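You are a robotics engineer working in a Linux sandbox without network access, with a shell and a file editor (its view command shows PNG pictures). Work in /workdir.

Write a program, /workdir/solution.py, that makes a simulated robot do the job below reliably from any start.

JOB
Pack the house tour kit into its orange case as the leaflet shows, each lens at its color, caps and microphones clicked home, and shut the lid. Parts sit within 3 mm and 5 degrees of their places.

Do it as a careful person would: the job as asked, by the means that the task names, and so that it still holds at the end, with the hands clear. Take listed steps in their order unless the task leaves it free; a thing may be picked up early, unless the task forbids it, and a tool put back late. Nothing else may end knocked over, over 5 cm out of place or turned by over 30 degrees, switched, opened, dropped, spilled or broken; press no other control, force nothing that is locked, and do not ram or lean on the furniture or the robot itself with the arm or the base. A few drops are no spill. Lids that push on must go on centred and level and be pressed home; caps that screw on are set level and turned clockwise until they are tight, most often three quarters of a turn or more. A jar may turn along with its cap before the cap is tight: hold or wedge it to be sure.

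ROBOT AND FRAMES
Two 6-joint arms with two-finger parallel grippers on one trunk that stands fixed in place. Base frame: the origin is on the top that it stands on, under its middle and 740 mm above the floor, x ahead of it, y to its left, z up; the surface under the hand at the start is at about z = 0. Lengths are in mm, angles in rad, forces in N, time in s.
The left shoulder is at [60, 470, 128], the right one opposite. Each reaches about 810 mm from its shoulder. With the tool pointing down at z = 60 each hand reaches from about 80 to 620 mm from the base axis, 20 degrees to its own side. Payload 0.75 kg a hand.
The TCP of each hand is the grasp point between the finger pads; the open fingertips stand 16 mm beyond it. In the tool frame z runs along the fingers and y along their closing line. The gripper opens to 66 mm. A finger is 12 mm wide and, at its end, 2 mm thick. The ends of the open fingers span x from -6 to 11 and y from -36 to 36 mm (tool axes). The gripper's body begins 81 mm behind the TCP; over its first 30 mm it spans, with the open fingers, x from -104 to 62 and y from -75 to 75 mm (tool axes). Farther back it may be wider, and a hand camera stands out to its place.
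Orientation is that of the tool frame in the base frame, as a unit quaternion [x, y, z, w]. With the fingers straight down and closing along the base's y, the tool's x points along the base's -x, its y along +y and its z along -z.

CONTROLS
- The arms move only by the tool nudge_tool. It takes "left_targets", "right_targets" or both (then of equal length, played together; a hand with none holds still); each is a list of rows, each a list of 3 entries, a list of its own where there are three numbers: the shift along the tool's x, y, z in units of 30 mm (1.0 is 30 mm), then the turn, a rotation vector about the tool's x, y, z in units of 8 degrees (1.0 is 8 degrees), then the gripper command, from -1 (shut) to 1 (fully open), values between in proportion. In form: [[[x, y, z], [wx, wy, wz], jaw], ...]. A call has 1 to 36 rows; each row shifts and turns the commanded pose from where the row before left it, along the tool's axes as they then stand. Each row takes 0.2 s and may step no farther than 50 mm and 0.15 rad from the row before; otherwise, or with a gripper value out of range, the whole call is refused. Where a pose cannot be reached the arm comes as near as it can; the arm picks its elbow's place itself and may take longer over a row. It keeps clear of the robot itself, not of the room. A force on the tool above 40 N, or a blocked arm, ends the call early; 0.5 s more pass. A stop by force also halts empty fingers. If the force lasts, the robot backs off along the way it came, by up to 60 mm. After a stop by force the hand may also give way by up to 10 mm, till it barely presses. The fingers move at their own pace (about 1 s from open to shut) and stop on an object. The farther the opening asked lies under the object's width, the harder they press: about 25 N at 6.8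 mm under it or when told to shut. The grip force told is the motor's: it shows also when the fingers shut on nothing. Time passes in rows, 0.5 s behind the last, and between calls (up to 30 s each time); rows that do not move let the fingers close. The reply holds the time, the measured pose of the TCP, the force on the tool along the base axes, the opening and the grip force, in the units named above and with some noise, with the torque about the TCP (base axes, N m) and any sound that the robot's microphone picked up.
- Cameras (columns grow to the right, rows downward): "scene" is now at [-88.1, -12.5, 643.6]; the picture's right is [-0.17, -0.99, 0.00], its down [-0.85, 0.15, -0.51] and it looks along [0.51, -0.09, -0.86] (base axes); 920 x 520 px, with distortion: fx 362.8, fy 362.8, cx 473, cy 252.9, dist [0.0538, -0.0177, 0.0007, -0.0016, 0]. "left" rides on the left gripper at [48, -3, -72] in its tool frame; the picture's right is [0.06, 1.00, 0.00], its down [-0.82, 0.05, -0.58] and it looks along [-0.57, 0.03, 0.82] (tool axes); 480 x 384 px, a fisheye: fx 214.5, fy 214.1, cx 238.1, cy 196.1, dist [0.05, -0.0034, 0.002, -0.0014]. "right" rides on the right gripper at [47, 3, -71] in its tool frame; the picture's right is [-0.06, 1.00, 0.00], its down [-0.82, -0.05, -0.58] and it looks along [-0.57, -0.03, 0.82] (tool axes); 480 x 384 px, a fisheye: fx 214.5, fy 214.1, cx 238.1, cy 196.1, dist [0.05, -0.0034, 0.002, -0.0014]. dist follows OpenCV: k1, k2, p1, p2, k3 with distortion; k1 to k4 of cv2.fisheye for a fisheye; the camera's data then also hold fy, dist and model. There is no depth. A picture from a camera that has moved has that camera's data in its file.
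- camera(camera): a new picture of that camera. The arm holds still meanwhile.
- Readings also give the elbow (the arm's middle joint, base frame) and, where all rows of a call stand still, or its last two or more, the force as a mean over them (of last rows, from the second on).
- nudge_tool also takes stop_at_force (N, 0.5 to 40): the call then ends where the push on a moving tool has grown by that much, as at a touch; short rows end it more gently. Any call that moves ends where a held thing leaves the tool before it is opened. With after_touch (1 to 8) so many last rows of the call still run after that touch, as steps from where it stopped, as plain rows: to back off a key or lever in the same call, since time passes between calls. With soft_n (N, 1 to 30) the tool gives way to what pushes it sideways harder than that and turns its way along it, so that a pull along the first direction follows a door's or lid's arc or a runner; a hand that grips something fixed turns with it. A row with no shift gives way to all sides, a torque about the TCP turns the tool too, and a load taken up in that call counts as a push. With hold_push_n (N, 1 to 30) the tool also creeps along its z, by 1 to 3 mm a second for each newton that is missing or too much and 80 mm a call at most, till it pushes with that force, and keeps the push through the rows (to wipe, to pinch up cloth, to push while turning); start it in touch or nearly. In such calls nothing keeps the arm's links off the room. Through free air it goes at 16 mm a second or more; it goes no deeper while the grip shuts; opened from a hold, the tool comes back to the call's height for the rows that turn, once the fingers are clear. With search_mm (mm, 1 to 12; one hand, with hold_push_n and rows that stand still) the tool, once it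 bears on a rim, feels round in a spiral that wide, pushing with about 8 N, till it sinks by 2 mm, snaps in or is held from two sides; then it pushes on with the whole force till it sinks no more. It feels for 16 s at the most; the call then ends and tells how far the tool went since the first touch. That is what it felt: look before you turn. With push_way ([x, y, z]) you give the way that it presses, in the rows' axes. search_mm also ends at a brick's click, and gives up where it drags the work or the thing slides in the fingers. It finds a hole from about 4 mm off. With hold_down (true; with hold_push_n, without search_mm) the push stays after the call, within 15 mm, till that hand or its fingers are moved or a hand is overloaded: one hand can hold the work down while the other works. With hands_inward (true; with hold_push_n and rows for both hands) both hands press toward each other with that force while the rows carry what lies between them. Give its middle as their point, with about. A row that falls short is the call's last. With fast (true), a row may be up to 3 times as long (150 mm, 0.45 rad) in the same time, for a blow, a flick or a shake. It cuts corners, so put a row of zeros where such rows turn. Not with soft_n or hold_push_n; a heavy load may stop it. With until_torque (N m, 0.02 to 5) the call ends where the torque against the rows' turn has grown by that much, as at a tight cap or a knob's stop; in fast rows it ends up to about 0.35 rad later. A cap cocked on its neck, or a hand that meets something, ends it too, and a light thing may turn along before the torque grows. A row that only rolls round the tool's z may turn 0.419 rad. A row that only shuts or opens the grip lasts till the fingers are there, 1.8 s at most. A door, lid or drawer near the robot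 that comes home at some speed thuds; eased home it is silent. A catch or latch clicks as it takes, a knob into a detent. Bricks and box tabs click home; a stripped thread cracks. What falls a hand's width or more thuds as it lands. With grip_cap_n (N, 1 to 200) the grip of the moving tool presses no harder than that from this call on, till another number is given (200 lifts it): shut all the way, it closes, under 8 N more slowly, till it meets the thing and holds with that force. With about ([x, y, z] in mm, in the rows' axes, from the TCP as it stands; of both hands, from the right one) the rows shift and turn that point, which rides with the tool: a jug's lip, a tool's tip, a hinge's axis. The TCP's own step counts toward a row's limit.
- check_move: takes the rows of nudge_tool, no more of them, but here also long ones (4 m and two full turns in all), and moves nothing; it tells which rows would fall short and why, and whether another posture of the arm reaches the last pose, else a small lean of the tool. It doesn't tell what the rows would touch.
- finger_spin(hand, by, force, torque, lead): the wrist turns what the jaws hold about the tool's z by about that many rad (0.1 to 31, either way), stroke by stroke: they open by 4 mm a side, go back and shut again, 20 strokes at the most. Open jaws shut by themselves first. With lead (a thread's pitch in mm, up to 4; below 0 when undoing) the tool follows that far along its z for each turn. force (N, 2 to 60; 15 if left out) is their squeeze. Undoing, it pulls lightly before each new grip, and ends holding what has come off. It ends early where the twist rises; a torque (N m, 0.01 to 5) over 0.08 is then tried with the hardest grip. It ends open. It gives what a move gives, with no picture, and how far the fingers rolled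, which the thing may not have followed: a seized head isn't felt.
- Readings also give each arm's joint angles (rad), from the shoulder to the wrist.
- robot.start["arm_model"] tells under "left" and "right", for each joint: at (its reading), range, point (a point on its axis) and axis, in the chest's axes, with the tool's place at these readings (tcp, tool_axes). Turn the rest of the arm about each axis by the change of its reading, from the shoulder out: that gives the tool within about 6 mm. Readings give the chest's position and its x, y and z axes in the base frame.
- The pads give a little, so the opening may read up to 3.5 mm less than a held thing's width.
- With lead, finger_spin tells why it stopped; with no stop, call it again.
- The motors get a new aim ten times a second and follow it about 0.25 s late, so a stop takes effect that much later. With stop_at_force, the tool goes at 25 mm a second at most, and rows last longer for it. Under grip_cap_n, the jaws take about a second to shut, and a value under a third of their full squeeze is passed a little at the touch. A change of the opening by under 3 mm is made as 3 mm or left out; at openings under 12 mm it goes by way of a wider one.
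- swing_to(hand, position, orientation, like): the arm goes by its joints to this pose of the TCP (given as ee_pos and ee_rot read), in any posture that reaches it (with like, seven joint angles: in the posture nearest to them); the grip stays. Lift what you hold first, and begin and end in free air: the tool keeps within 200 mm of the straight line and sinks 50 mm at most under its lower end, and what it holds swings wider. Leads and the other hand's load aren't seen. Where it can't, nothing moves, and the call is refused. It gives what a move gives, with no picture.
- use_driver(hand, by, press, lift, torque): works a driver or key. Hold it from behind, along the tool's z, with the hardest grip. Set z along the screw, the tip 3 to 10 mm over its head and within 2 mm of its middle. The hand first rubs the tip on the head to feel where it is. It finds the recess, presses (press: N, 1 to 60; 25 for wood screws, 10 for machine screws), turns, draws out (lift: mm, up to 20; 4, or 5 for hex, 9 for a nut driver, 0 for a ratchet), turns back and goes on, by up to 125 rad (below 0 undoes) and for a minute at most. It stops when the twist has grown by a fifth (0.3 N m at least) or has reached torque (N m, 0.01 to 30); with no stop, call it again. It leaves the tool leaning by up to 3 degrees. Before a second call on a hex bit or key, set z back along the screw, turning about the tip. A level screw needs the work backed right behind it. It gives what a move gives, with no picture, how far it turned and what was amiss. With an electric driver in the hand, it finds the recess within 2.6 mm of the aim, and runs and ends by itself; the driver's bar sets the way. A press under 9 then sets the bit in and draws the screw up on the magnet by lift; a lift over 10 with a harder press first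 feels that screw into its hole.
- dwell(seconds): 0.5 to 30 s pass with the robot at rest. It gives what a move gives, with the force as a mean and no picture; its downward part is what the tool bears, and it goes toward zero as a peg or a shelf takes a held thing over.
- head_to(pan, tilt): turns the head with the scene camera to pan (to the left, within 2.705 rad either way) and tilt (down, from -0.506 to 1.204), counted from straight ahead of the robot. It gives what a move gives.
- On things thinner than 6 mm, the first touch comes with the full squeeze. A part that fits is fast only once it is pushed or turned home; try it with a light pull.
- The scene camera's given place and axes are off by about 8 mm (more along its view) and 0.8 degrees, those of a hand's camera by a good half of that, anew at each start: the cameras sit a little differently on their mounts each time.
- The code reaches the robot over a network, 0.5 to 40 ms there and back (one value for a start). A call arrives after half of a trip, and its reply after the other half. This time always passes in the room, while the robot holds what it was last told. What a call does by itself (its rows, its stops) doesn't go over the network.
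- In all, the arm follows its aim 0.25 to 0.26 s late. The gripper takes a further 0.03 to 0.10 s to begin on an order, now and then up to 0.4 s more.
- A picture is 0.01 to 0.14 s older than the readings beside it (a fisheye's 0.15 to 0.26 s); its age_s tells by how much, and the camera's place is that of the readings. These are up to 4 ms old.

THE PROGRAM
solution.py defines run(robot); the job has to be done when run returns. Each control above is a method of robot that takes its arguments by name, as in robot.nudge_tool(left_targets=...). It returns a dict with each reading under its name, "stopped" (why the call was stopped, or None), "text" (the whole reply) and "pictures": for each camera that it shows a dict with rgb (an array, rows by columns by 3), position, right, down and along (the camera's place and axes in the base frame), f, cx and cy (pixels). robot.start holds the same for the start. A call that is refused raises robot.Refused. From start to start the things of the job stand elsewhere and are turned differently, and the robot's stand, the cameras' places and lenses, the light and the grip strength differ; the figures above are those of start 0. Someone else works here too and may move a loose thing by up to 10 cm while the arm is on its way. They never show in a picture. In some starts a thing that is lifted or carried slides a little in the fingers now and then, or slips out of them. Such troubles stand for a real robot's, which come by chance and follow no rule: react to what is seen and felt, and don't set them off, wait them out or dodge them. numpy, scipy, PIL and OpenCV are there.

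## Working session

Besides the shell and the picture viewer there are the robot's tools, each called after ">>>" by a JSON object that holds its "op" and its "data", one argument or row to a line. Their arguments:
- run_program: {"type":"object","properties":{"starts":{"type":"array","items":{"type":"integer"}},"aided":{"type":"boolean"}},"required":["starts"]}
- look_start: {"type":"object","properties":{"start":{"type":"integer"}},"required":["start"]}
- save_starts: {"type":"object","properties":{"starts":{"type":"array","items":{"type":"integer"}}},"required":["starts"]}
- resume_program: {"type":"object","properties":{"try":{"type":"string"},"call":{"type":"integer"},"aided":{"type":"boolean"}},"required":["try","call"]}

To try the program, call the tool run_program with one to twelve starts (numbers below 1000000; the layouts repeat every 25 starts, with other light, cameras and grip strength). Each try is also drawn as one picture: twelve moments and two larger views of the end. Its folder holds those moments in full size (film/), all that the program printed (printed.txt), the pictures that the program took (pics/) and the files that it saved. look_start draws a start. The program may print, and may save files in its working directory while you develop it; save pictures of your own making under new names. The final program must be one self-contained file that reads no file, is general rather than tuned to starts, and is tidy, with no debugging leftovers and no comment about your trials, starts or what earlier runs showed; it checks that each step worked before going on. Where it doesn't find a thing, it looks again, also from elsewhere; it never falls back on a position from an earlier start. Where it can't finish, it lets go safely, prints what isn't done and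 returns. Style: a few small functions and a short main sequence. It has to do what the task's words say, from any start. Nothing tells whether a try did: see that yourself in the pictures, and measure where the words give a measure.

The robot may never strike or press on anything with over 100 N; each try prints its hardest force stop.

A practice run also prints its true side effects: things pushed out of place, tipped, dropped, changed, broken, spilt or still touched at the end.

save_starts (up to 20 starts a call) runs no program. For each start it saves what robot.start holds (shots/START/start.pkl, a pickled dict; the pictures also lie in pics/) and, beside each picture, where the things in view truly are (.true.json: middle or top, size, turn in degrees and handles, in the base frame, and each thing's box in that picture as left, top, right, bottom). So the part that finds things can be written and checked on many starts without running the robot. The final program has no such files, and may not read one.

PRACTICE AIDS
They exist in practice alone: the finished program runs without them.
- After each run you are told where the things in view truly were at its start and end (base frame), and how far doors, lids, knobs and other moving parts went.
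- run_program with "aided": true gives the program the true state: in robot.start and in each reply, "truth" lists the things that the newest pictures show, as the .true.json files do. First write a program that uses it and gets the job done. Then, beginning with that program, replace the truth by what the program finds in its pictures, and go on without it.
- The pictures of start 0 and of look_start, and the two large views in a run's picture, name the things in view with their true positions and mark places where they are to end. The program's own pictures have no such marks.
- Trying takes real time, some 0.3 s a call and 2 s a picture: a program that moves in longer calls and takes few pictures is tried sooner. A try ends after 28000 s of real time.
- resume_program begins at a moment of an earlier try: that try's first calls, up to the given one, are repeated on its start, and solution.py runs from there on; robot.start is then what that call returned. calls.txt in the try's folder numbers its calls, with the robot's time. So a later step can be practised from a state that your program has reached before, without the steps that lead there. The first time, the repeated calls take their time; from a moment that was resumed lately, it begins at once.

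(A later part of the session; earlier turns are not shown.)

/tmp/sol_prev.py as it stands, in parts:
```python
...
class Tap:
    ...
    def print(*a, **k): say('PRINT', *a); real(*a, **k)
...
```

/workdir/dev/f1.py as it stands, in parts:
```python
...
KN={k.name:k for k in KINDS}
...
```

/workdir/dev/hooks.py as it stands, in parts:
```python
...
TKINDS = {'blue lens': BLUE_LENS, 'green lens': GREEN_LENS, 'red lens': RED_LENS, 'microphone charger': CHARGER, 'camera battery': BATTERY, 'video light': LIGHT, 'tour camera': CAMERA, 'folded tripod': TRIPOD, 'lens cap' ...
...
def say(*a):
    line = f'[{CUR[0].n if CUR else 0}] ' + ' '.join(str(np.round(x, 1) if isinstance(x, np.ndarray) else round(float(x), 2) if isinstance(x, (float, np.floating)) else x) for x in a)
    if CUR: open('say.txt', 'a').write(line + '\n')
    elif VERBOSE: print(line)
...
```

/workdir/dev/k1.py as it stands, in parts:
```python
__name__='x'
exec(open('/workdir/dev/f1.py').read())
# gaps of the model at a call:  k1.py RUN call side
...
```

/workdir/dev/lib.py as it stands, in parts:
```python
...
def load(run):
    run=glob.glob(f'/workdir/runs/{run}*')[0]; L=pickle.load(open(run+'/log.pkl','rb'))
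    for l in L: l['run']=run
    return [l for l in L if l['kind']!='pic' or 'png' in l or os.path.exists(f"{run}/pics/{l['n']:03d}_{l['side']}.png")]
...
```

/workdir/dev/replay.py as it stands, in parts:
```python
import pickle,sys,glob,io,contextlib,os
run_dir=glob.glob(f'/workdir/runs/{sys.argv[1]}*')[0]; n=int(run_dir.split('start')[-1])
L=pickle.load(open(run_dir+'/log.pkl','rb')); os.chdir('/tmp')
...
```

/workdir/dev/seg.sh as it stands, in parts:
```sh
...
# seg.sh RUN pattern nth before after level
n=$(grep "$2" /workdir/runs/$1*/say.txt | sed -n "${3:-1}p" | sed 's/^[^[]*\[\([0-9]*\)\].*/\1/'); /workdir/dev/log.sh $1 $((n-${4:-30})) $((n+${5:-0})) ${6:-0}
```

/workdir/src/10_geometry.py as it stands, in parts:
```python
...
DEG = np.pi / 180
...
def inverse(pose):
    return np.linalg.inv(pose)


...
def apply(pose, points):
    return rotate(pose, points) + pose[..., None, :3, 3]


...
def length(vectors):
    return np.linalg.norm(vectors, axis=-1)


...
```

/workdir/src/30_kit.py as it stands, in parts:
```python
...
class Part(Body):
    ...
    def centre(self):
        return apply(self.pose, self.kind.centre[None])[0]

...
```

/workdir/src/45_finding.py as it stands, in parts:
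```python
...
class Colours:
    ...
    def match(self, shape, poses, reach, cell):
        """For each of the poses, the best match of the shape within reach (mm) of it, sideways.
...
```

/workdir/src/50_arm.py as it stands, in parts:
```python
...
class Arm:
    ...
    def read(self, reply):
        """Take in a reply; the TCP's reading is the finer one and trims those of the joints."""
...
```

```bash
cd /workdir && cat > dev/h2.py <<'EOF'
__name__='x'
exec(open('/workdir/dev/f1.py').read())
# true motion of held parts in the tool frame
import re
for r in sorted(glob.glob(f'/workdir/runs/{sys.argv[1]}*')):
    L=load(r.split('/')[-1]); said={}
    for line in open(r+'/say.txt'):
        m=re.match(r'\[(\d+)\] +(hold|slipped) (.*)',line)
        if m: said[int(m.group(1))]=(m.group(2),re.sub(' +',' ',m.group(3)))
    prev=None
    for l in L:
        if l['kind']!='pic': continue
        if not l['held']: prev=None; continue
        k=KN[l['held']]; c0=apply(l['tool']@l['grasp'],k.centre[None])[0]; T=[t for t in l['truth'] or [] if TKINDS.get(t['name']) is k]
        if not T: continue
        t=min(T,key=lambda t:length(c0-t['centre'])); c=apply(inverse(l['tool']),np.array([t['centre']]))[0]
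        if prev is None: g0=l['grasp']; prev=c; first=c
        tilt=np.arccos((l['tool']@g0)[2,2].clip(-1,1))/DEG; s=said.get(l['n'],('',''))
        e=c-apply(g0,k.centre[None])[0]
        if s[0]=='slipped' or length((c-prev)[[0,2]])>3.0 and l['tag']!='sits_in': print(r[-3:],l['n'],k.name[:6],l['tag'][:6],'true-grasp',e.round(1),'step',(c-prev).round(1),'tilt',t['tilt'],round(tilt),*s)
        prev=c
EOF
python3 dev/h2.py 022 | cut -c1-190
```

```text
101 61 tripod line_u true-grasp [-1.   3.  -2.5] step [-0.1  0.5 -0.5] tilt 0 1 slipped [69. 67. 70. 41.] [ 0.8 -0.1 -2.4 0. -0.7 0.2]
101 139 light line_u true-grasp [3.4 3.  0.5] step [-0.7 -0.3  0. ] tilt 0 0 slipped [64. 62. 59. 67.] [-4.2 -0.1 9.5 0. -8.8 -0.4]
101 162 batter line_u true-grasp [-2.7 -3.5  0.3] step [-3.  -6.5  0.5] tilt 1 1 hold [97. 82. 84. 75.] [-0.2 0.1 0.4 0. 0.1 -0. ]
101 205 batter line_u true-grasp [-3.2 -2.7 -2.2] step [-2.7 -6.6 -1.6] tilt 1 1 hold [97. 82. 84. 75.] [-0.7 0.1 -0.4 -0.1 0.1 0. ]
101 245 blue l take true-grasp [ 0.1  1.7 -2.3] step [0. 0. 0.] tilt 0 0 slipped [38. 22. 83. 23.] [-1.2 -0. -1.6 -0. 1. -0. ]
101 364 cap line_u true-grasp [-0.5  2.6 -1.8] step [-0.1 -1.2  0.1] tilt 0 0 slipped [52. 66. 68. 49.] [-0.1 -0.2 -2.4 -0. -1.5 -0. ]
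101 385 cap line_u true-grasp [ 0.8  3.1 -0.7] step [3.3 3.2 1. ] tilt 0 1 slipped [69. 70. 72. 63.] [ 0.9 -0.2 -2. 0. 1.6 -0. ]
102 87 camera line_u true-grasp [ 0.6  5.  -3. ] step [ 1.5 -0.9 -3. ] tilt 0 0 hold [68. 58. 60. 24.] [ 0.4 0. -1.9 -0. 0.3 0.1]
102 145 light line_u true-grasp [ 5.5  1.6 -2.4] step [ 6.8  6.2 -1.3] tilt 0 1 hold [74. 68. 70. 60.] [-0.8 -0.1 -1.6 0.1 -0.2 0. ]
102 224 batter take true-grasp [-2.5 -4.1 -2.2] step [0. 0. 0.] tilt 0 0 slipped [55. 80. 82. 25.] [ 1.9 -0.1 -3.3 -0. 0.2 0. ]
102 245 batter line_u true-grasp [ 4.9  0.5 -1.7] step [ 0.4  2.1 -0.7] tilt 1 1 slipped [84. 82. 84. 75.] [-0.7 0. -1.4 0.5 1.3 -0.2]
102 363 red le line_u true-grasp [ 2.6 -1.9  0.2] step [ 5.  -0.6  1.8] tilt 1 1 hold [77. 55. 71. 65.] [-1. -0. -0.3 -0. -0. -0. ]
102 431 cap take true-grasp [-4.8 -2.  -0.8] step [0. 0. 0.] tilt 0 0 slipped [50. 75. 78. 68.] [ 0.2 0. -3.6 0.1 0.1 -0. ]
102 433 cap line_u true-grasp [-0.4 -3.2 -2.1] step [ 4.3 -1.2 -1.3] tilt 0 1 hold [78. 64. 33. 16.] [ 0.1 0.2 0.2 -0. -0. 0. ]
102 465 cap line_u true-grasp [ 3.1 -2.4  0.7] step [6.3 0.  1.4] tilt 1 1 hold [86. 78. 80. 75.] [-0.1 0.1 -1.8 0. -0.1 0. ]
102 500 charge put_do true-grasp [ 2.9 -3.8 -1.3] step [ 5.7 -7.  -2.5] tilt 1 0 hold [71. 61. 67. 58.] [-0.4 0.2 -0.4 0. 0.3 0.1]
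102 516 charge take true-grasp [ 3.1 -4.1 -1.4] step [0. 0. 0.] tilt 0 0 slipped [42. 70. 72. 63.] [ 1.4 -0. -4.4 0. -0.6 0.2]
102 518 charge line_u true-grasp [ 5.4  1.7 -3.4] step [ 2.4  5.7 -1.9] tilt 1 1 hold [92. 76. 78. 69.] [-0. 0.1 0.1 0. 0. -0. ]
103 62 tripod put_do true-grasp [ 0.7 -6.4  0.2] step [ 3.5 -8.4  2.4] tilt 0 0 hold [77. 59. 61. 52.] [ 0.6 -0. -0.2 0.1 0.1 -0.2]
103 85 tripod line_u true-grasp [ 2.2  2.8 -2.4] step [ 3.  -3.8 -2. ] tilt 0 0 slipped [56. 61. 64. 55.] [ 0.1 0.2 -1.8 0. 0.5 0.4]
103 200 light put_do true-grasp [-1.   4.4 -0.7] step [3.8 7.2 1.9] tilt 2 1 hold [90. 78. 66. 38.] [ 0. -0.1 -0. -0.1 -0.4 -0.1]
103 223 light line_u true-grasp [ 3.6  3.3 -2.2] step [ 5.6 -0.8 -2.1] tilt 1 1 hold [59. 44. 47. 38.] [-1. -0.1 0.1 -0.1 -0.2 -0.1]
103 289 batter line_u true-grasp [ 3.4  3.3 -0.3] step [ 4.2 -1.3 -0.7] tilt 1 0 hold [93. 78. 80. 71.] [-0.1 -0.1 -0.3 -0.1 0.1 -0. ]
103 328 batter line_u true-grasp [ 4.6  3.8 -2.5] step [ 8.6  4.4 -3.5] tilt 1 0 hold [98. 82. 84. 75.] [ 0.3 -0.1 -1.3 0.1 0. -0. ]
103 439 red le line_u true-grasp [ 4.4  1.6 -2. ] step [ 4.9  6.3 -0.2] tilt 0 1 hold [85. 75. 77. 69.] [-0.7 0.1 0.4 -0. 0.6 0. ]
103 548 cap line_u true-grasp [-3.4 -1.4 -3.7] step [-3.3 -7.3 -2.8] tilt 1 1 hold [100. 85. 87. 78.] [-0.1 -0.1 -1.2 -0. 0. -0. ]
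103 581 charge line_u true-grasp [ 3.2  3.8 -1. ] step [ 7.3  0.8 -1.3] tilt 1 1 hold [79. 69. 71. 62.] [-0. 0. -0.6 0.1 0.2 0.3]
103 614 microp put_do true-grasp [ 0.3  5.2 -2.1] step [-4.6  3.1 -3.6] tilt 89 89 hold [83. 75. 77. 59.] [ 0.1 0.1 0.6 0. -0.3 0. ]
103 636 microp line_u true-grasp [ 3.3 -4.   2. ] step [ 7.1 -2.5  0.3] tilt 1 1 hold [71. 58. 49. 63.] [-0.6 0.1 -0.3 -0. -0.4 0. ]
103 638 microp line_u true-grasp [ 3.2 -3.9  1.1] step [-0.2  0.  -0.9] tilt 0 1 slipped [69. 55. 68. 78.] [-12.2 -0.2 11.1 0.1 9.8 -0.1]
103 646 microp line_u true-grasp [ 3.8 -3.9  0.7] step [ 0.7  0.  -0.4] tilt 11 10 slipped [71. 64. 55. 78.] [ 0.9 0.1 -16.5 -0.2 -4.6 0.2]
103 649 microp line_u true-grasp [ 3.5 -4.2  1.3] step [-0.4 -0.4  0.6] tilt 6 5 slipped [33. 50. 50. 29.] [-0.3 0. -0. 0. -3.2 -0. ]
103 662 microp line_u true-grasp [ 3.2 -3.9  1.3] step [-0.3  0.3  0.1] tilt 2 2 slipped [47. 58. 60. 39.] [-2.7 -0.4 3.5 -0. -5.1 0.1]
103 713 microp line_u true-grasp [ 3.1 -4.   1.4] step [ 5.7 -7.3 -0.3] tilt 2 2 slipped [63. 48. 67. 27.] [-4.3 0.2 -2.8 0. 1.5 -0.1]
103 726 microp line_u true-grasp [ 2.8 -4.   1.5] step [-0.2  0.1 -0.4] tilt 1 0 slipped [42. 35. 87. 78.] [-13.2 -0. -6.6 -0.1 -0.5 0.1]
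104 63 tripod line_u true-grasp [-2.1 -2.  -1.2] step [-0.7  0.4 -0.5] tilt 0 0 slipped [63. 69. 65. 56.] [ 0.6 -0.1 -1.5 -0.1 -0.1 0.4]
104 161 light line_u true-grasp [ 0.1  1.6 -1.5] step [-0.1 -0.7 -0.5] tilt 1 0 slipped [54. 44. 58. 49.] [-1.3 0.2 0.3 -0.4 -0.3 -0.4]
104 198 batter line_u true-grasp [-0.8 -3.6 -1.1] step [ 0.  -0.7  0.3] tilt 1 1 slipped [78. 79. 75. 51.] [ 0.8 0.1 -2.6 0. 0.1 -0. ]
104 269 blue l line_u true-grasp [ 2.5  0.5 -1.3] step [ 1.1  1.3 -0.3] tilt 1 1 slipped [69. 57. 70. 62.] [-2.6 0. 0.7 -0. -6.7 -0. ]
104 559 cap line_u true-grasp [ 2.7  0.4 -1.1] step [ 0.7  0.3 -0.2] tilt 0 0 slipped [79. 82. 81. 72.] [ 0.1 0.2 -1.7 0.1 -1.9 0.1]
104 568 cap line_u true-grasp [ 1.9  0.5 -0.8] step [-0.7  0.   0.3] tilt 2 2 slipped [76. 76. 78. 69.] [ 1. -0.4 -1.1 0. 2. 0. ]
104 586 cap take true-grasp [1.2 0.9 0.2] step [0. 0. 0.] tilt 0 0 slipped [82. 85. 45. 28.] [ 0.8 -0. -2.6 0. 5.2 0. ]
105 180 batter take true-grasp [ 0.4 -1.1  0.1] step [0. 0. 0.] tilt 1 1 slipped [71. 85. 87. 67.] [ 0.6 0.1 -1.3 -0. 5.6 0. ]
105 244 batter take true-grasp [-2.7  0.5  2.9] step [0. 0. 0.] tilt 3 0 slipped [50. 58. 60. 65.] [-2. 0.3 2.9 -0.1 -7. 0. ]
105 265 batter take true-grasp [ 0.8 -0.  -2.4] step [0. 0. 0.] tilt 90 90 slipped [73. 73. 79. 75.] [-0.1 -0.5 1.1 -0.1 2.2 -0.1]
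105 451 cap line_u true-grasp [-1.7 -0.6 -1.3] step [ 0.3 -0.5 -0.7] tilt 0 0 slipped [56. 65. 28. 33.] [-0.6 -0.1 -1.6 0. -1.1 0. ]
105 509 charge put_do true-grasp [ 0.1 -0.5  1.4] step [0.5 0.1 0.5] tilt 0 0 slipped [58. 56. 58. 49.] [ 1. -0.1 -1.1 0.3 1.7 -0.4]
105 563 microp take true-grasp [ 0.9 -0.  -0.1] step [0. 0. 0.] tilt 91 91 slipped [70. 72. 74. 65.] [ 0.2 -0. 0.3 -0. 3.5 0. ]
105 582 microp take true-grasp [ 0.3 -0.8 -0.8] step [0. 0. 0.] tilt 90 90 slipped [61. 77. 82. 69.] [ 0.5 -0. -2.5 0.1 -1.7 0. ]
105 584 microp put_do true-grasp [-0.4 -1.4 -0. ] step [-0.7 -0.6  0.8] tilt 1 2 slipped [52. 62. 64. 78.] [-11.4 -0.2 12.7 0.1 13.1 -0. ]
105 618 microp line_u true-grasp [ 0.5 -0.  -1.4] step [-0.1 -0.5 -0.3] tilt 1 1 slipped [68. 65. 60. 70.] [ 8. 0. -4.2 0. -34. -0. ]
105 646 microp take true-grasp [ 1.7 -0.6 -0.7] step [0. 0. 0.] tilt 90 90 slipped [53. 58. 53. 46.] [ 0.9 0. -4.4 0.1 -13.1 -0.1]
105 648 microp put_do true-grasp [ 1.6  1.  -1.3] step [-0.1  1.7 -0.6] tilt 13 13 slipped [61. 73. 87. 78.] [ 0.8 -0.1 2.7 0. 9.7 -0. ]
105 681 microp line_u true-grasp [ 1.2 -0.4 -1.6] step [-0.8 -0.3 -0.2] tilt 1 1 slipped [51. 65. 67. 58.] [ 1.5 -0.1 -2.3 -0.1 -8.5 0.1]
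105 696 microp line_u true-grasp [ 0.7  0.1 -1.2] step [-1.   0.4  0.3] tilt 9 8 slipped [76. 65. 77. 60.] [ 1. 0.3 -4.7 0. 1.6 -0. ]
105 699 microp line_u true-grasp [ 1.4  0.3 -1.5] step [ 0.7  0.2 -0.3] tilt 7 7 slipped [69. 75. 67. 54.] [-1.5 -0.2 5.6 0. 6.4 -0.1]
105 708 microp line_u true-grasp [ 1.7 -0.  -1.1] step [ 0.3 -0.3  0.4] tilt 1 1 slipped [66. 72. 74. 71.] [ 0.5 -0. 1. -0. 6.6 0. ]
105 711 microp line_u true-grasp [2.6 0.3 0.7] step [0.9 0.3 1.8] tilt 6 6 slipped [66. 80. 81. 76.] [ 0.4 -0.2 2.5 0.1 -7.1 0. ]
105 776 microp line_u true-grasp [2.4 0.4 1.2] step [ 0.4  0.5 -0.2] tilt 2 1 slipped [51. 65. 67. 73.] [ 12.1 0.2 -9. 0. -32.2 -0.1]
105 784 microp put_do true-grasp [ 1.8 -0.7  2.1] step [-0.6 -1.1  0.9] tilt 36 34 slipped [72. 62. 75. 54.] [-4.6 -0. 17.8 -0.1 4.1 -0.1]
105 810 microp take true-grasp [ 1.3 -0.4 -0.7] step [0. 0. 0.] tilt 90 90 slipped [47. 58. 58. 52.] [ 1.2 -0.1 -4.5 0.2 -13.5 -0.1]
105 812 microp put_do true-grasp [ 2.1  1.4 -1.5] step [ 0.9  1.9 -0.7] tilt 13 14 slipped [56. 51. 87. 78.] [ 0.9 -0.1 3. 0.1 9.9 -0.1]
105 845 microp line_u true-grasp [ 0.3 -0.7 -1.2] step [-0.9 -0.5 -0.5] tilt 0 0 slipped [55. 66. 72. 63.] [ 0.5 -0. -1.9 -0.1 -7.4 0.1]
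105 869 microp put_do true-grasp [-0.6 -1.5 -0.5] step [-0.4 -1.7 -0.3] tilt 1 1 slipped [68. 63. 65. 78.] [-1.8 0.1 5.2 -0.1 14.7 0.1]
105 903 microp line_u true-grasp [ 0.5 -0.8  0.4] step [-0.1 -0.1  0. ] tilt 1 0 slipped [53. 72. 70. 72.] [ 0.3 0.2 5. 0. -3.9 -0.2]
106 54 tripod line_u true-grasp [-5.5  7.3 -0.7] step [-7.  16.2  0.2] tilt 0 0 hold [82. 66. 68. 59.] [-0. -0.1 0.2 -0. 0.1 -0.1]
106 87 camera line_u true-grasp [ 7.   1.5 -0.7] step [12.3  2.5  0.5] tilt 1 1 hold [79. 62. 64. 55.] [-0.5 0. 0.3 -0. 0.2 0.1]
106 200 batter line_u true-grasp [-1.1  7.5 -0.8] step [1.5 2.1 0.9] tilt 1 1 slipped [73. 72. 74. 75.] [-0.9 0.1 0.8 -0. -6. 0.1]
106 217 batter line_u true-grasp [-1.3  8.  -1.1] step [ 0.1 -0.7 -0.8] tilt 6 6 slipped [64. 70. 72. 72.] [ 0.3 0.1 -0.8 -0.3 -1.1 -0.6]
106 369 batter line_u true-grasp [ 1.4 -8.  -0.4] step [ 4.1 -3.7 -0.7] tilt 1 1 hold [96. 80. 82. 73.] [-0.6 0. -0.2 -0. 0.2 0. ]
106 440 green  line_u true-grasp [-5.7  5.7 -0.7] step [ 3.7 10.8 -0.4] tilt 0 0 hold [91. 78. 80. 71.] [-0.7 0. -0.2 0. 0.9 -0. ]
106 507 cap line_u true-grasp [-6.   5.3  1.4] step [4.3 5.6 0.3] tilt 1 1 hold [73. 55. 59. 47.] [ 0.6 -0. -0.2 -0. -0.1 0. ]
106 602 charge line_u true-grasp [ 1.6 -7.5  0.1] step [ 8.4 -7.8 -0.3] tilt 1 1 hold [90. 77. 79. 70.] [ 0. 0.1 -0.7 0. -0.2 -0.1]
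106 634 microp take true-grasp [-1.3  4.6 -0.7] step [0. 0. 0.] tilt 90 90 slipped [64. 61. 60. 78.] [-2. -0.2 6.2 0.1 15.2 -0.1]
106 636 microp put_do true-grasp [ 2.6 -5.5 -0.4] step [  3.9 -10.1   0.2] tilt 14 15 hold [92. 85. 76. 67.] [ 0.6 -0.1 0.3 0. 0.4 -0. ]
106 661 microp line_u true-grasp [ 2.2 -7.2 -0.1] step [ 6.8 -5.1  0.6] tilt 1 0 hold [90. 74. 68. 59.] [ 0.5 0.1 -0.1 0. 0.1 0. ]
106 674 microp line_u true-grasp [ 2.4 -7.5  0.2] step [-0.2 -0.   0.1] tilt 1 1 slipped [67. 67. 72. 52.] [ 3.1 -0.5 -4.3 -0. 2.1 -0.1]
106 677 microp line_u true-grasp [ 2.5 -7.5 -0.4] step [ 0.  -0.  -0.6] tilt 1 2 slipped [67. 78. 80. 46.] [-3. 0.6 4.5 -0. 0.2 0. ]
106 686 microp line_u true-grasp [ 2.2 -7.4 -0.4] step [-0.3  0.1 -0. ] tilt 1 3 slipped [68. 71. 73. 69.] [ 0.5 -0.1 -0.6 -0.1 -4.3 0. ]
106 708 microp put_do true-grasp [ 1.8 -5.4  0.5] step [ 2.5 -0.6  1.6] tilt 2 1 slipped [75. 71. 71. 78.] [-6.2 0. 17.5 0.1 12.6 -0.1]
106 738 microp line_u true-grasp [ 1.7 -6.6 -0.1] step [ 6.4 -4.   1.4] tilt 0 0 hold [93. 82. 84. 60.] [-0.4 0.1 0.5 -0. -0.2 0. ]
107 54 tripod line_u true-grasp [-6.9  3.3 -0.7] step [-8.3  5.9  1. ] tilt 1 0 hold [59. 52. 53. 44.] [0.5 0.2 0.2 0. 0.4 0.3]
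107 62 tripod line_u true-grasp [-7.   3.8 -1.6] step [-0.8  0.5 -0.7] tilt 1 1 slipped [77. 63. 80. 71.] [-2.7 0.2 2.4 0.1 0.9 0.2]
107 86 camera line_u true-grasp [ 3.6  1.3 -0.8] step [ 3.4  0.5 -0.7] tilt 1 1 hold [74. 60. 62. 57.] [-0.2 0.1 0.2 -0.1 0. 0.2]
107 125 light line_u true-grasp [ 1.4 -4.6 -1.9] step [0.7 0.2 0.2] tilt 0 0 slipped [69. 62. 64. 74.] [-1.4 0.2 2.6 0. -6. -0.3]
107 324 blue l line_u true-grasp [-3.1  0.2 -5.5] step [-0.2  4.  -4.5] tilt 1 1 slipped [59. 59. 61. 51.] [ 1. 0.2 -2.2 0. 3.7 0. ]
107 386 red le take true-grasp [-2.  -3.4 -2. ] step [0. 0. 0.] tilt 0 0 slipped [55. 53. 55. 46.] [ 1.4 0.2 -2. 0.2 2.8 0.1]
107 574 microp take true-grasp [ 0.3 -1.3 -0.9] step [0. 0. 0.] tilt 90 90 slipped [75. 60. 62. 78.] [-9.7 -0.1 21. -0.1 22.1 0.1]
107 610 microp line_u true-grasp [ 1.3 -3.9 -1.3] step [-0.   0.  -0.7] tilt 0 1 slipped [59. 53. 56. 69.] [ 2.9 0.4 9.1 0.1 -15. 0.5]
107 686 microp take true-grasp [ 0.3  1.5 -0.2] step [0. 0. 0.] tilt 91 91 slipped [79. 79. 84. 75.] [-0.9 -0. -0.2 -0.1 -4. 0.2]
107 733 microp line_u true-grasp [ 0.9 -3.5 -1.1] step [ 0.6 -0.3 -0.1] tilt 0 0 slipped [62. 62. 64. 68.] [ 13.1 0.1 1.1 -0. -11. -0. ]
107 741 microp line_u true-grasp [ 0.1 -3.4 -1.2] step [-0.2 -0.1  0.6] tilt 11 11 slipped [45. 36. 51. 57.] [ 4.2 -0.4 1.6 0.1 3.2 -0.4]
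107 756 microp put_do true-grasp [ 0.1 -0.5 -4.5] step [ 0.   2.9 -3.4] tilt 2 10 slipped [12. 2. -1. 56.] [-14.7 -0.2 -8. -0. -31.7 -0. ]
107 779 microp take true-grasp [ 1.4 -0.2  0.2] step [0. 0. 0.] tilt 0 1 slipped [63. 79. 81. 72.] [-2.5 0.2 3.1 0. 5.9 0. ]
107 783 microp line_u true-grasp [ 1.2 -3.1 -1. ] step [ 0.5 -0.4  0.1] tilt 6 6 slipped [58. 57. 63. 52.] [ 2.9 0.2 -3.3 -0.3 0.6 0. ]
107 796 microp line_u true-grasp [ 1.5 -2.9 -0.8] step [ 0.2 -0.1 -0. ] tilt 6 7 slipped [63. 65. 67. 58.] [ 1. 0.1 -1.4 -0.3 2.1 0. ]
107 808 microp line_u true-grasp [ 0.7 -3.4 -1.3] step [-1.  -0.8 -0.8] tilt 8 9 slipped [65. 65. 67. 47.] [-0.2 0.3 0.1 -0.1 6.4 0. ]
107 818 microp line_u true-grasp [ 1.5 -3.1 -0.7] step [ 0.1  0.3 -0. ] tilt 15 15 slipped [57. 56. 62. 51.] [ 2.1 -0.8 -3.9 -0. 5.3 -0.1]
107 821 microp line_u true-grasp [ 1.  -2.9 -0.3] step [-0.6  0.2  0.5] tilt 20 20 slipped [35. 48. 59. 50.] [-3.3 0. 8.8 -0.1 2.3 0. ]
107 839 microp line_u true-grasp [ 1.6 -3.4 -0.9] step [ 0.8 -0.3 -0.1] tilt 22 22 slipped [61. 68. 59. 56.] [-1.2 0.2 2.1 -0.1 -0.7 0. ]
108 84 camera line_u true-grasp [ 3.4 -1.  -0.9] step [4.1 1.3 0.3] tilt 1 1 hold [72. 59. 61. 52.] [-0.3 -0.1 0. 0. 0.1 0.1]
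108 179 batter line_u true-grasp [-1.9 -3.5 -0.4] step [-3.3 -1.1  1.4] tilt 1 1 hold [91. 84. 86. 77.] [-0.6 0. -0.1 0.2 0.2 0. ]
108 542 microp put_do true-grasp [ 2.2 -0.6  1.3] step [0.9 1.9 3.2] tilt 0 1 hold [93. 77. 82. 69.] [-0.5 -0. -0.3 -0. -0.2 -0. ]
108 586 microp line_u true-grasp [-2.6 -2.6 -0.6] step [-0.1  0.2 -0.1] tilt 0 0 slipped [68. 71. 55. 65.] [-1.6 -0.1 1.2 0.1 -1.5 -0. ]
110 176 batter line_u true-grasp [ 3.2  2.8 -3.5] step [ 0.4  0.2 -0.1] tilt 1 1 slipped [76. 74. 76. 67.] [-1.5 0.1 -1.3 -0.1 2.7 0.2]
110 188 batter line_u true-grasp [ 2.6  2.8 -2.9] step [-0.6 -0.   0.6] tilt 3 3 slipped [75. 69. 76. 70.] [-0.3 -0. 1.7 -0.2 -6.3 0.1]
110 247 blue l take true-grasp [ 0.4 -1.3 -0.8] step [0. 0. 0.] tilt 0 0 slipped [67. 56. 75. 67.] [-2. 0.1 1. 0. -6.6 0. ]
110 273 blue l line_u true-grasp [-0.6 -2.8 -2.3] step [ 0.6 -0.6 -0.4] tilt 10 6 slipped [72. 75. 62. 40.] [ 2.2 -0.1 -2.1 0. 11.5 -0. ]
110 335 red le line_u true-grasp [-4.6 -1.9 -0.2] step [-1.8 -0.7  0.2] tilt 1 1 slipped [37. 21. 75. 67.] [-1.4 0. -0.7 -0. 1.1 0. ]
110 406 cap line_u true-grasp [-2.2 -3.2  0.3] step [0.5 0.6 0.1] tilt 0 0 slipped [73. 73. 75. 46.] [ 0.1 0.1 -0.3 -0. -5.5 -0. ]
110 470 charge put_do true-grasp [ 0.9 -3.8  1.9] step [-1.8 -7.2  4.3] tilt 90 90 hold [83. 73. 74. 65.] [-1. -0.1 -0.7 -0. 0.3 0. ]
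110 501 charge line_u true-grasp [ 4.4  3.7 -2.9] step [ 1.5  7.7 -4.1] tilt 1 0 hold [74. 54. 54. 45.] [ 0.9 0.2 -0.9 0.1 -0.4 0.1]
110 605 microp line_u true-grasp [ 3.9  3.2 -0.8] step [0.6 0.1 0.2] tilt 0 0 slipped [50. 47. 49. 75.] [ 3.1 0. 2.4 0.1 -17.1 -0.4]
111 63 tripod line_u true-grasp [-3.6  4.   0.2] step [0.1 1.  0.1] tilt 0 0 slipped [63. 55. 65. 49.] [-2. 0.1 0.8 0.1 0.2 0. ]
111 88 camera line_u true-grasp [ 3.   0.9 -1. ] step [ 5.4  1.5 -1.3] tilt 1 1 hold [83. 67. 68. 32.] [-0.5 -0.1 -0.2 -0.1 0.2 0.1]
111 180 batter line_u true-grasp [-0.3 -3.8 -0. ] step [-0.3  0.4 -0. ] tilt 0 0 slipped [77. 67. 81. 75.] [-5.2 0.1 2.6 -0. 8.1 -0. ]
111 193 batter line_u true-grasp [-0.4 -3.9 -0. ] step [-0.3  0.2  0.2] tilt 9 9 slipped [64. 69. 80. 28.] [-3.2 -0.2 -6.1 0. -1.1 0.1]
111 249 batter line_u true-grasp [ 1.4 -3.2  4.1] step [ 0.9 -3.1  4.9] tilt 4 1 hold [89. 73. 87. 78.] [-0. 0.1 -0. -0.1 -0. 0. ]
111 251 batter line_u true-grasp [ 1.5 -3.9  4.2] step [ 0.1 -0.7  0.1] tilt 4 1 slipped [79. 64. 87. 78.] [ 1.2 0. 4.1 -0.2 2.5 0.1]
111 435 cap line_u true-grasp [-1.8  2.5 -0.6] step [-0.2  0.  -0.4] tilt 0 0 slipped [42. 49. 51. 34.] [ 1.7 -0.6 -3.1 -0. 0.7 -0. ]
111 515 microp take true-grasp [-1.2 -0.4 -0.4] step [0. 0. 0.] tilt 90 90 slipped [66. 82. 84. 75.] [-2.2 0.2 3.1 -0.1 -1.1 -0.2]
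111 561 microp take true-grasp [-1.  -2.5 -1.8] step [0. 0. 0.] tilt 0 0 slipped [72. 82. 86. 75.] [-3.5 0. 2.1 -0. 6.7 -0. ]
111 563 microp line_u true-grasp [ 0.4 -3.2 -2. ] step [ 1.4 -0.7 -0.2] tilt 7 7 slipped [82. 84. 86. 77.] [ 3. -0.1 -1.8 0.1 -6.7 -0. ]
111 595 microp put_do true-grasp [ 1.5 -0.3  0.9] step [ 0.7 -0.7  3.8] tilt 0 0 hold [100. 85. 87. 78.] [-0.9 0.1 -0. -0. -0. 0. ]
111 628 microp line_u true-grasp [ 0.2 -2.8 -0.9] step [-0.2 -0.4 -0.5] tilt 0 0 slipped [74. 74. 63. 65.] [-0.4 0.7 -1. -0.1 -1.9 0.1]
112 89 camera line_u true-grasp [ 0.7  5.3 -0.1] step [-2.4  2.  -0.2] tilt 1 0 slipped [75. 76. 78. 69.] [ 0.6 0. -1.5 0.3 -4.7 -0.5]
112 260 camera line_u true-grasp [ 1.3  5.  -1. ] step [-1.1  7.1 -1.4] tilt 1 1 slipped [74. 73. 75. 66.] [ 1.2 0. -1.9 0.2 -4.2 -0.2]
112 422 batter put_do true-grasp [-0.2  2.5 -1.8] step [ 2.1  2.  -4.7] tilt 0 0 hold [100. 85. 87. 78.] [-0.7 -0.1 -0.5 -0. 0.1 0. ]
112 443 batter line_u true-grasp [ 1.2  5.2 -1.1] step [ 0.5  3.1 -0.1] tilt 1 1 slipped [82. 84. 86. 77.] [-1.4 0.1 -0.1 0.3 4.8 0.2]
112 529 blue l line_u true-grasp [-1.8 -3.9 -0.8] step [-0.4 -0.1 -0.5] tilt 0 1 slipped [29. 29. 53. 18.] [-0.9 0.1 -1.3 0.1 0.3 -0.1]
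112 564 green  line_u true-grasp [ 4.4 -0.2 -0.2] step [-0.7 -0.2 -0.4] tilt 1 1 slipped [75. 75. 77. 60.] [ 0.1 0.3 -0.1 -0. 3.4 -0. ]
112 630 cap take true-grasp [-2.3 -2.8 -1. ] step [0. 0. 0.] tilt 0 1 slipped [48. 74. 48. 28.] [ 0.8 -0.3 -3. -0. -2. 0. ]
112 632 cap line_u true-grasp [ 2.4 -3.5 -1.3] step [ 4.7 -0.7 -0.3] tilt 2 2 hold [48. 42. 44. 20.] [-0.4 -0.1 0.3 0. 0. -0. ]
112 695 cap line_u true-grasp [4.3 1.  1.2] step [2.3 3.2 0.2] tilt 1 1 slipped [56. 54. 58. 47.] [ 0.4 -0.1 -1.4 -0. 2.5 -0. ]
113 54 tripod line_u true-grasp [ 0.9 -1.5 -1.4] step [ 6.8 -5.   0.1] tilt 1 0 hold [88. 72. 74. 65.] [ 0.1 -0.1 -0.9 0. -0.1 -0. ]
113 56 tripod line_u true-grasp [ 0.9 -1.6  1.6] step [ 0.  -0.1  3.1] tilt 2 0 slipped [68. 71. 74. 65.] [ 0.1 -0.1 1. -0. 2.5 0.1]
113 152 camera put_do true-grasp [-3.3 -1.4  2.2] step [-6.5 -0.5  0.3] tilt 4 1 slipped [67. 76. 73. 72.] [-0.4 0.1 1.4 -0.1 2.8 0.2]
113 173 camera line_u true-grasp [-1.2 -3.3  4.2] step [ 0.1 -8.3  6.7] tilt 2 0 slipped [37. 67. 69. 60.] [-1.4 0. 5.7 -0.1 1.9 0.1]
113 311 batter line_u true-grasp [-2.8  0.8 -0.3] step [ 0.  -0.1 -0. ] tilt 0 1 slipped [84. 82. 87. 73.] [-1. 0.1 -1.9 -0.1 -2.1 0.1]
113 371 green  line_u true-grasp [ 1.2  2.9 -1.1] step [-2.9  1.7 -1.2] tilt 1 1 hold [79. 68. 70. 69.] [-0.7 0. 0.7 -0. -0.1 -0. ]
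113 404 red le line_u true-grasp [-0.4  2.5 -1.5] step [-3.3  4.7 -0.7] tilt 2 1 hold [82. 71. 74. 60.] [-1.2 0. 0.1 -0. 0. -0. ]
113 439 cap line_u true-grasp [1.1 2.6 0.3] step [-3.3  3.5 -0.8] tilt 1 1 hold [79. 60. 62. 47.] [-0.8 0.3 -0.3 0. -0. 0. ]
113 469 cap line_u true-grasp [0.9 3.2 0.5] step [-3.5  4.4 -1.1] tilt 1 1 hold [82. 64. 66. 50.] [-0.4 0.3 0. 0. 0. 0. ]
113 501 cap line_u true-grasp [-0.1  2.   0.6] step [-3.7  4.  -0.3] tilt 2 1 hold [93. 78. 80. 71.] [ 0.1 -0.1 -0.2 0. -0. 0. ]
113 574 microp take true-grasp [ 1.  -1.8 -1.1] step [0. 0. 0.] tilt 85 86 slipped [73. 53. 71. 78.] [-2.8 -0. 11.9 -0. 16. -0. ]
113 600 microp line_u true-grasp [-2.   0.6  3.3] step [-5.4 -0.   1.3] tilt 0 0 hold [78. 66. 68. 49.] [-0.5 0.1 0.4 0. -0.1 -0. ]
113 602 microp line_u true-grasp [-1.7  0.1  4. ] step [ 0.3 -0.5  0.7] tilt 0 0 slipped [61. 68. 70. 61.] [ 0.7 0.1 -0.8 0. 1.2 -0. ]
113 638 microp line_u true-grasp [-1.9 -0.   3.5] step [-0.2 -0.6  0.6] tilt 0 2 slipped [72. 74. 76. 52.] [-0.9 -0.3 -1.2 -0. -0.5 -0.1]
113 641 microp line_u true-grasp [-1.6  1.1  3. ] step [ 0.3  1.1 -0.5] tilt 1 1 slipped [50. 52. 52. 39.] [ 3.6 0.5 -2.8 0. 3.5 0.1]
113 658 microp line_u true-grasp [-1.1  0.6  3.9] step [ 0.4  0.4 -0.1] tilt 3 5 slipped [50. 52. 37. 61.] [ -2. -0.3 -12.4 -0. -34.2 -0.1]
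113 661 microp line_u true-grasp [-2.4  0.7  2.5] step [-1.3  0.1 -1.3] tilt 32 30 slipped [39. 55. 76. 54.] [-0.9 -0.2 6.5 -0.1 3.1 -0. ]
113 674 microp line_u true-grasp [-1.8  1.4  1.7] step [0.6 0.1 0.3] tilt 33 27 slipped [58. 62. 64. 60.] [ 0.1 0.2 2.6 0. 7.3 -0. ]
113 688 microp line_u true-grasp [-1.1  1.4  1.2] step [0.  0.1 0. ] tilt 32 20 slipped [38. 52. 51. 45.] [ 0.5 0.3 -0.1 -0. 11.8 0.1]
113 702 microp line_u true-grasp [-1.1  0.8  1.2] step [ 0.1 -0.6 -0. ] tilt 19 6 slipped [67. 57. 70. 53.] [-0.7 -0.1 1.8 0. 2.7 -0. ]
113 717 microp line_u true-grasp [-0.9 -0.   1.4] step [-0.4 -0.7  0.4] tilt 17 4 slipped [56. 67. 62. 57.] [-0.1 -0.2 -1.6 -0. -2.2 -0. ]
113 725 microp put_do true-grasp [3.1 4.8 0.1] step [ 3.9  4.9 -1.2] tilt 110 98 slipped [67. 63. 87. 78.] [ 2.9 -0. 5.5 -0. 6.6 0. ]
113 769 microp put_do true-grasp [3.  0.7 3. ] step [7.  0.5 0.5] tilt 1 0 hold [88. 63. 65. 56.] [-0.5 0.1 0.1 0. 0.1 0. ]
113 790 microp line_u true-grasp [ 1.3  2.4 -0.2] step [4.4 2.7 1.7] tilt 1 0 hold [96. 78. 74. 78.] [-0.2 -0. 0.6 0. -0.2 -0. ]
113 797 microp line_u true-grasp [ 0.4  2.8 -0.1] step [-0.1 -0.2 -0.5] tilt 0 1 slipped [85. 71. 87. 78.] [-2.2 -0. 2.5 0. -6.7 -0. ]
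113 966 microp line_u true-grasp [1.2 2.6 0.3] step [-0.2 -0.4 -0.1] tilt 1 0 slipped [61. 66. 73. 64.] [ 7. 0.4 18.5 0. 0.6 -0. ]
113 996 microp take true-grasp [-1.1  4.2 -2.2] step [0. 0. 0.] tilt 90 90 slipped [60. 45. 81. 66.] [-2.3 0. -1. 0.1 0.2 -0.3]
113 998 microp put_do true-grasp [-5.3 -3.8 -0.3] step [-4.2 -8.   1.9] tilt 1 0 hold [93. 78. 80. 74.] [-0.1 -0.1 0.1 0. 0. 0. ]
113 1019 microp line_u true-grasp [-1.3  1.1  5.4] step [-4.7 -2.1  6.8] tilt 1 0 hold [84. 69. 81. 72.] [-0.3 0. -0. -0. -0. 0. ]
113 1021 microp line_u true-grasp [-2.   0.8  5.4] step [-0.7 -0.3 -0. ] tilt 1 0 slipped [68. 57. 76. 57.] [ 0.7 0. 3.7 -0.1 2.9 0. ]
```

```bash
cd /workdir && wc -l src/* && cat build.py
```

```text
  100 src/10_geometry.py
  119 src/20_shapes.py
  133 src/30_kit.py
  136 src/40_pictures.py
  188 src/45_finding.py
  204 src/50_arm.py
  150 src/55_room.py
   83 src/60_calibration.py
  230 src/70_bench.py
   83 src/75_planning.py
  187 src/80_handling.py
   64 src/85_lid.py
   74 src/90_main.py
 1751 total
import sys,glob
s='\n\n'.join(open(f).read() for f in sorted(glob.glob('/workdir/src/*.py')))
if len(sys.argv)==1: s=''.join(l for l in s.splitlines(True) if '#DBG' not in l)
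for f in sys.argv[1:]: s+='\n\n'+open('/workdir/dev/'+f+'.py').read()
open('/workdir/solution.py','w').write(s); compile(s,'solution.py','exec'); print(len(s.splitlines()),'lines')
```

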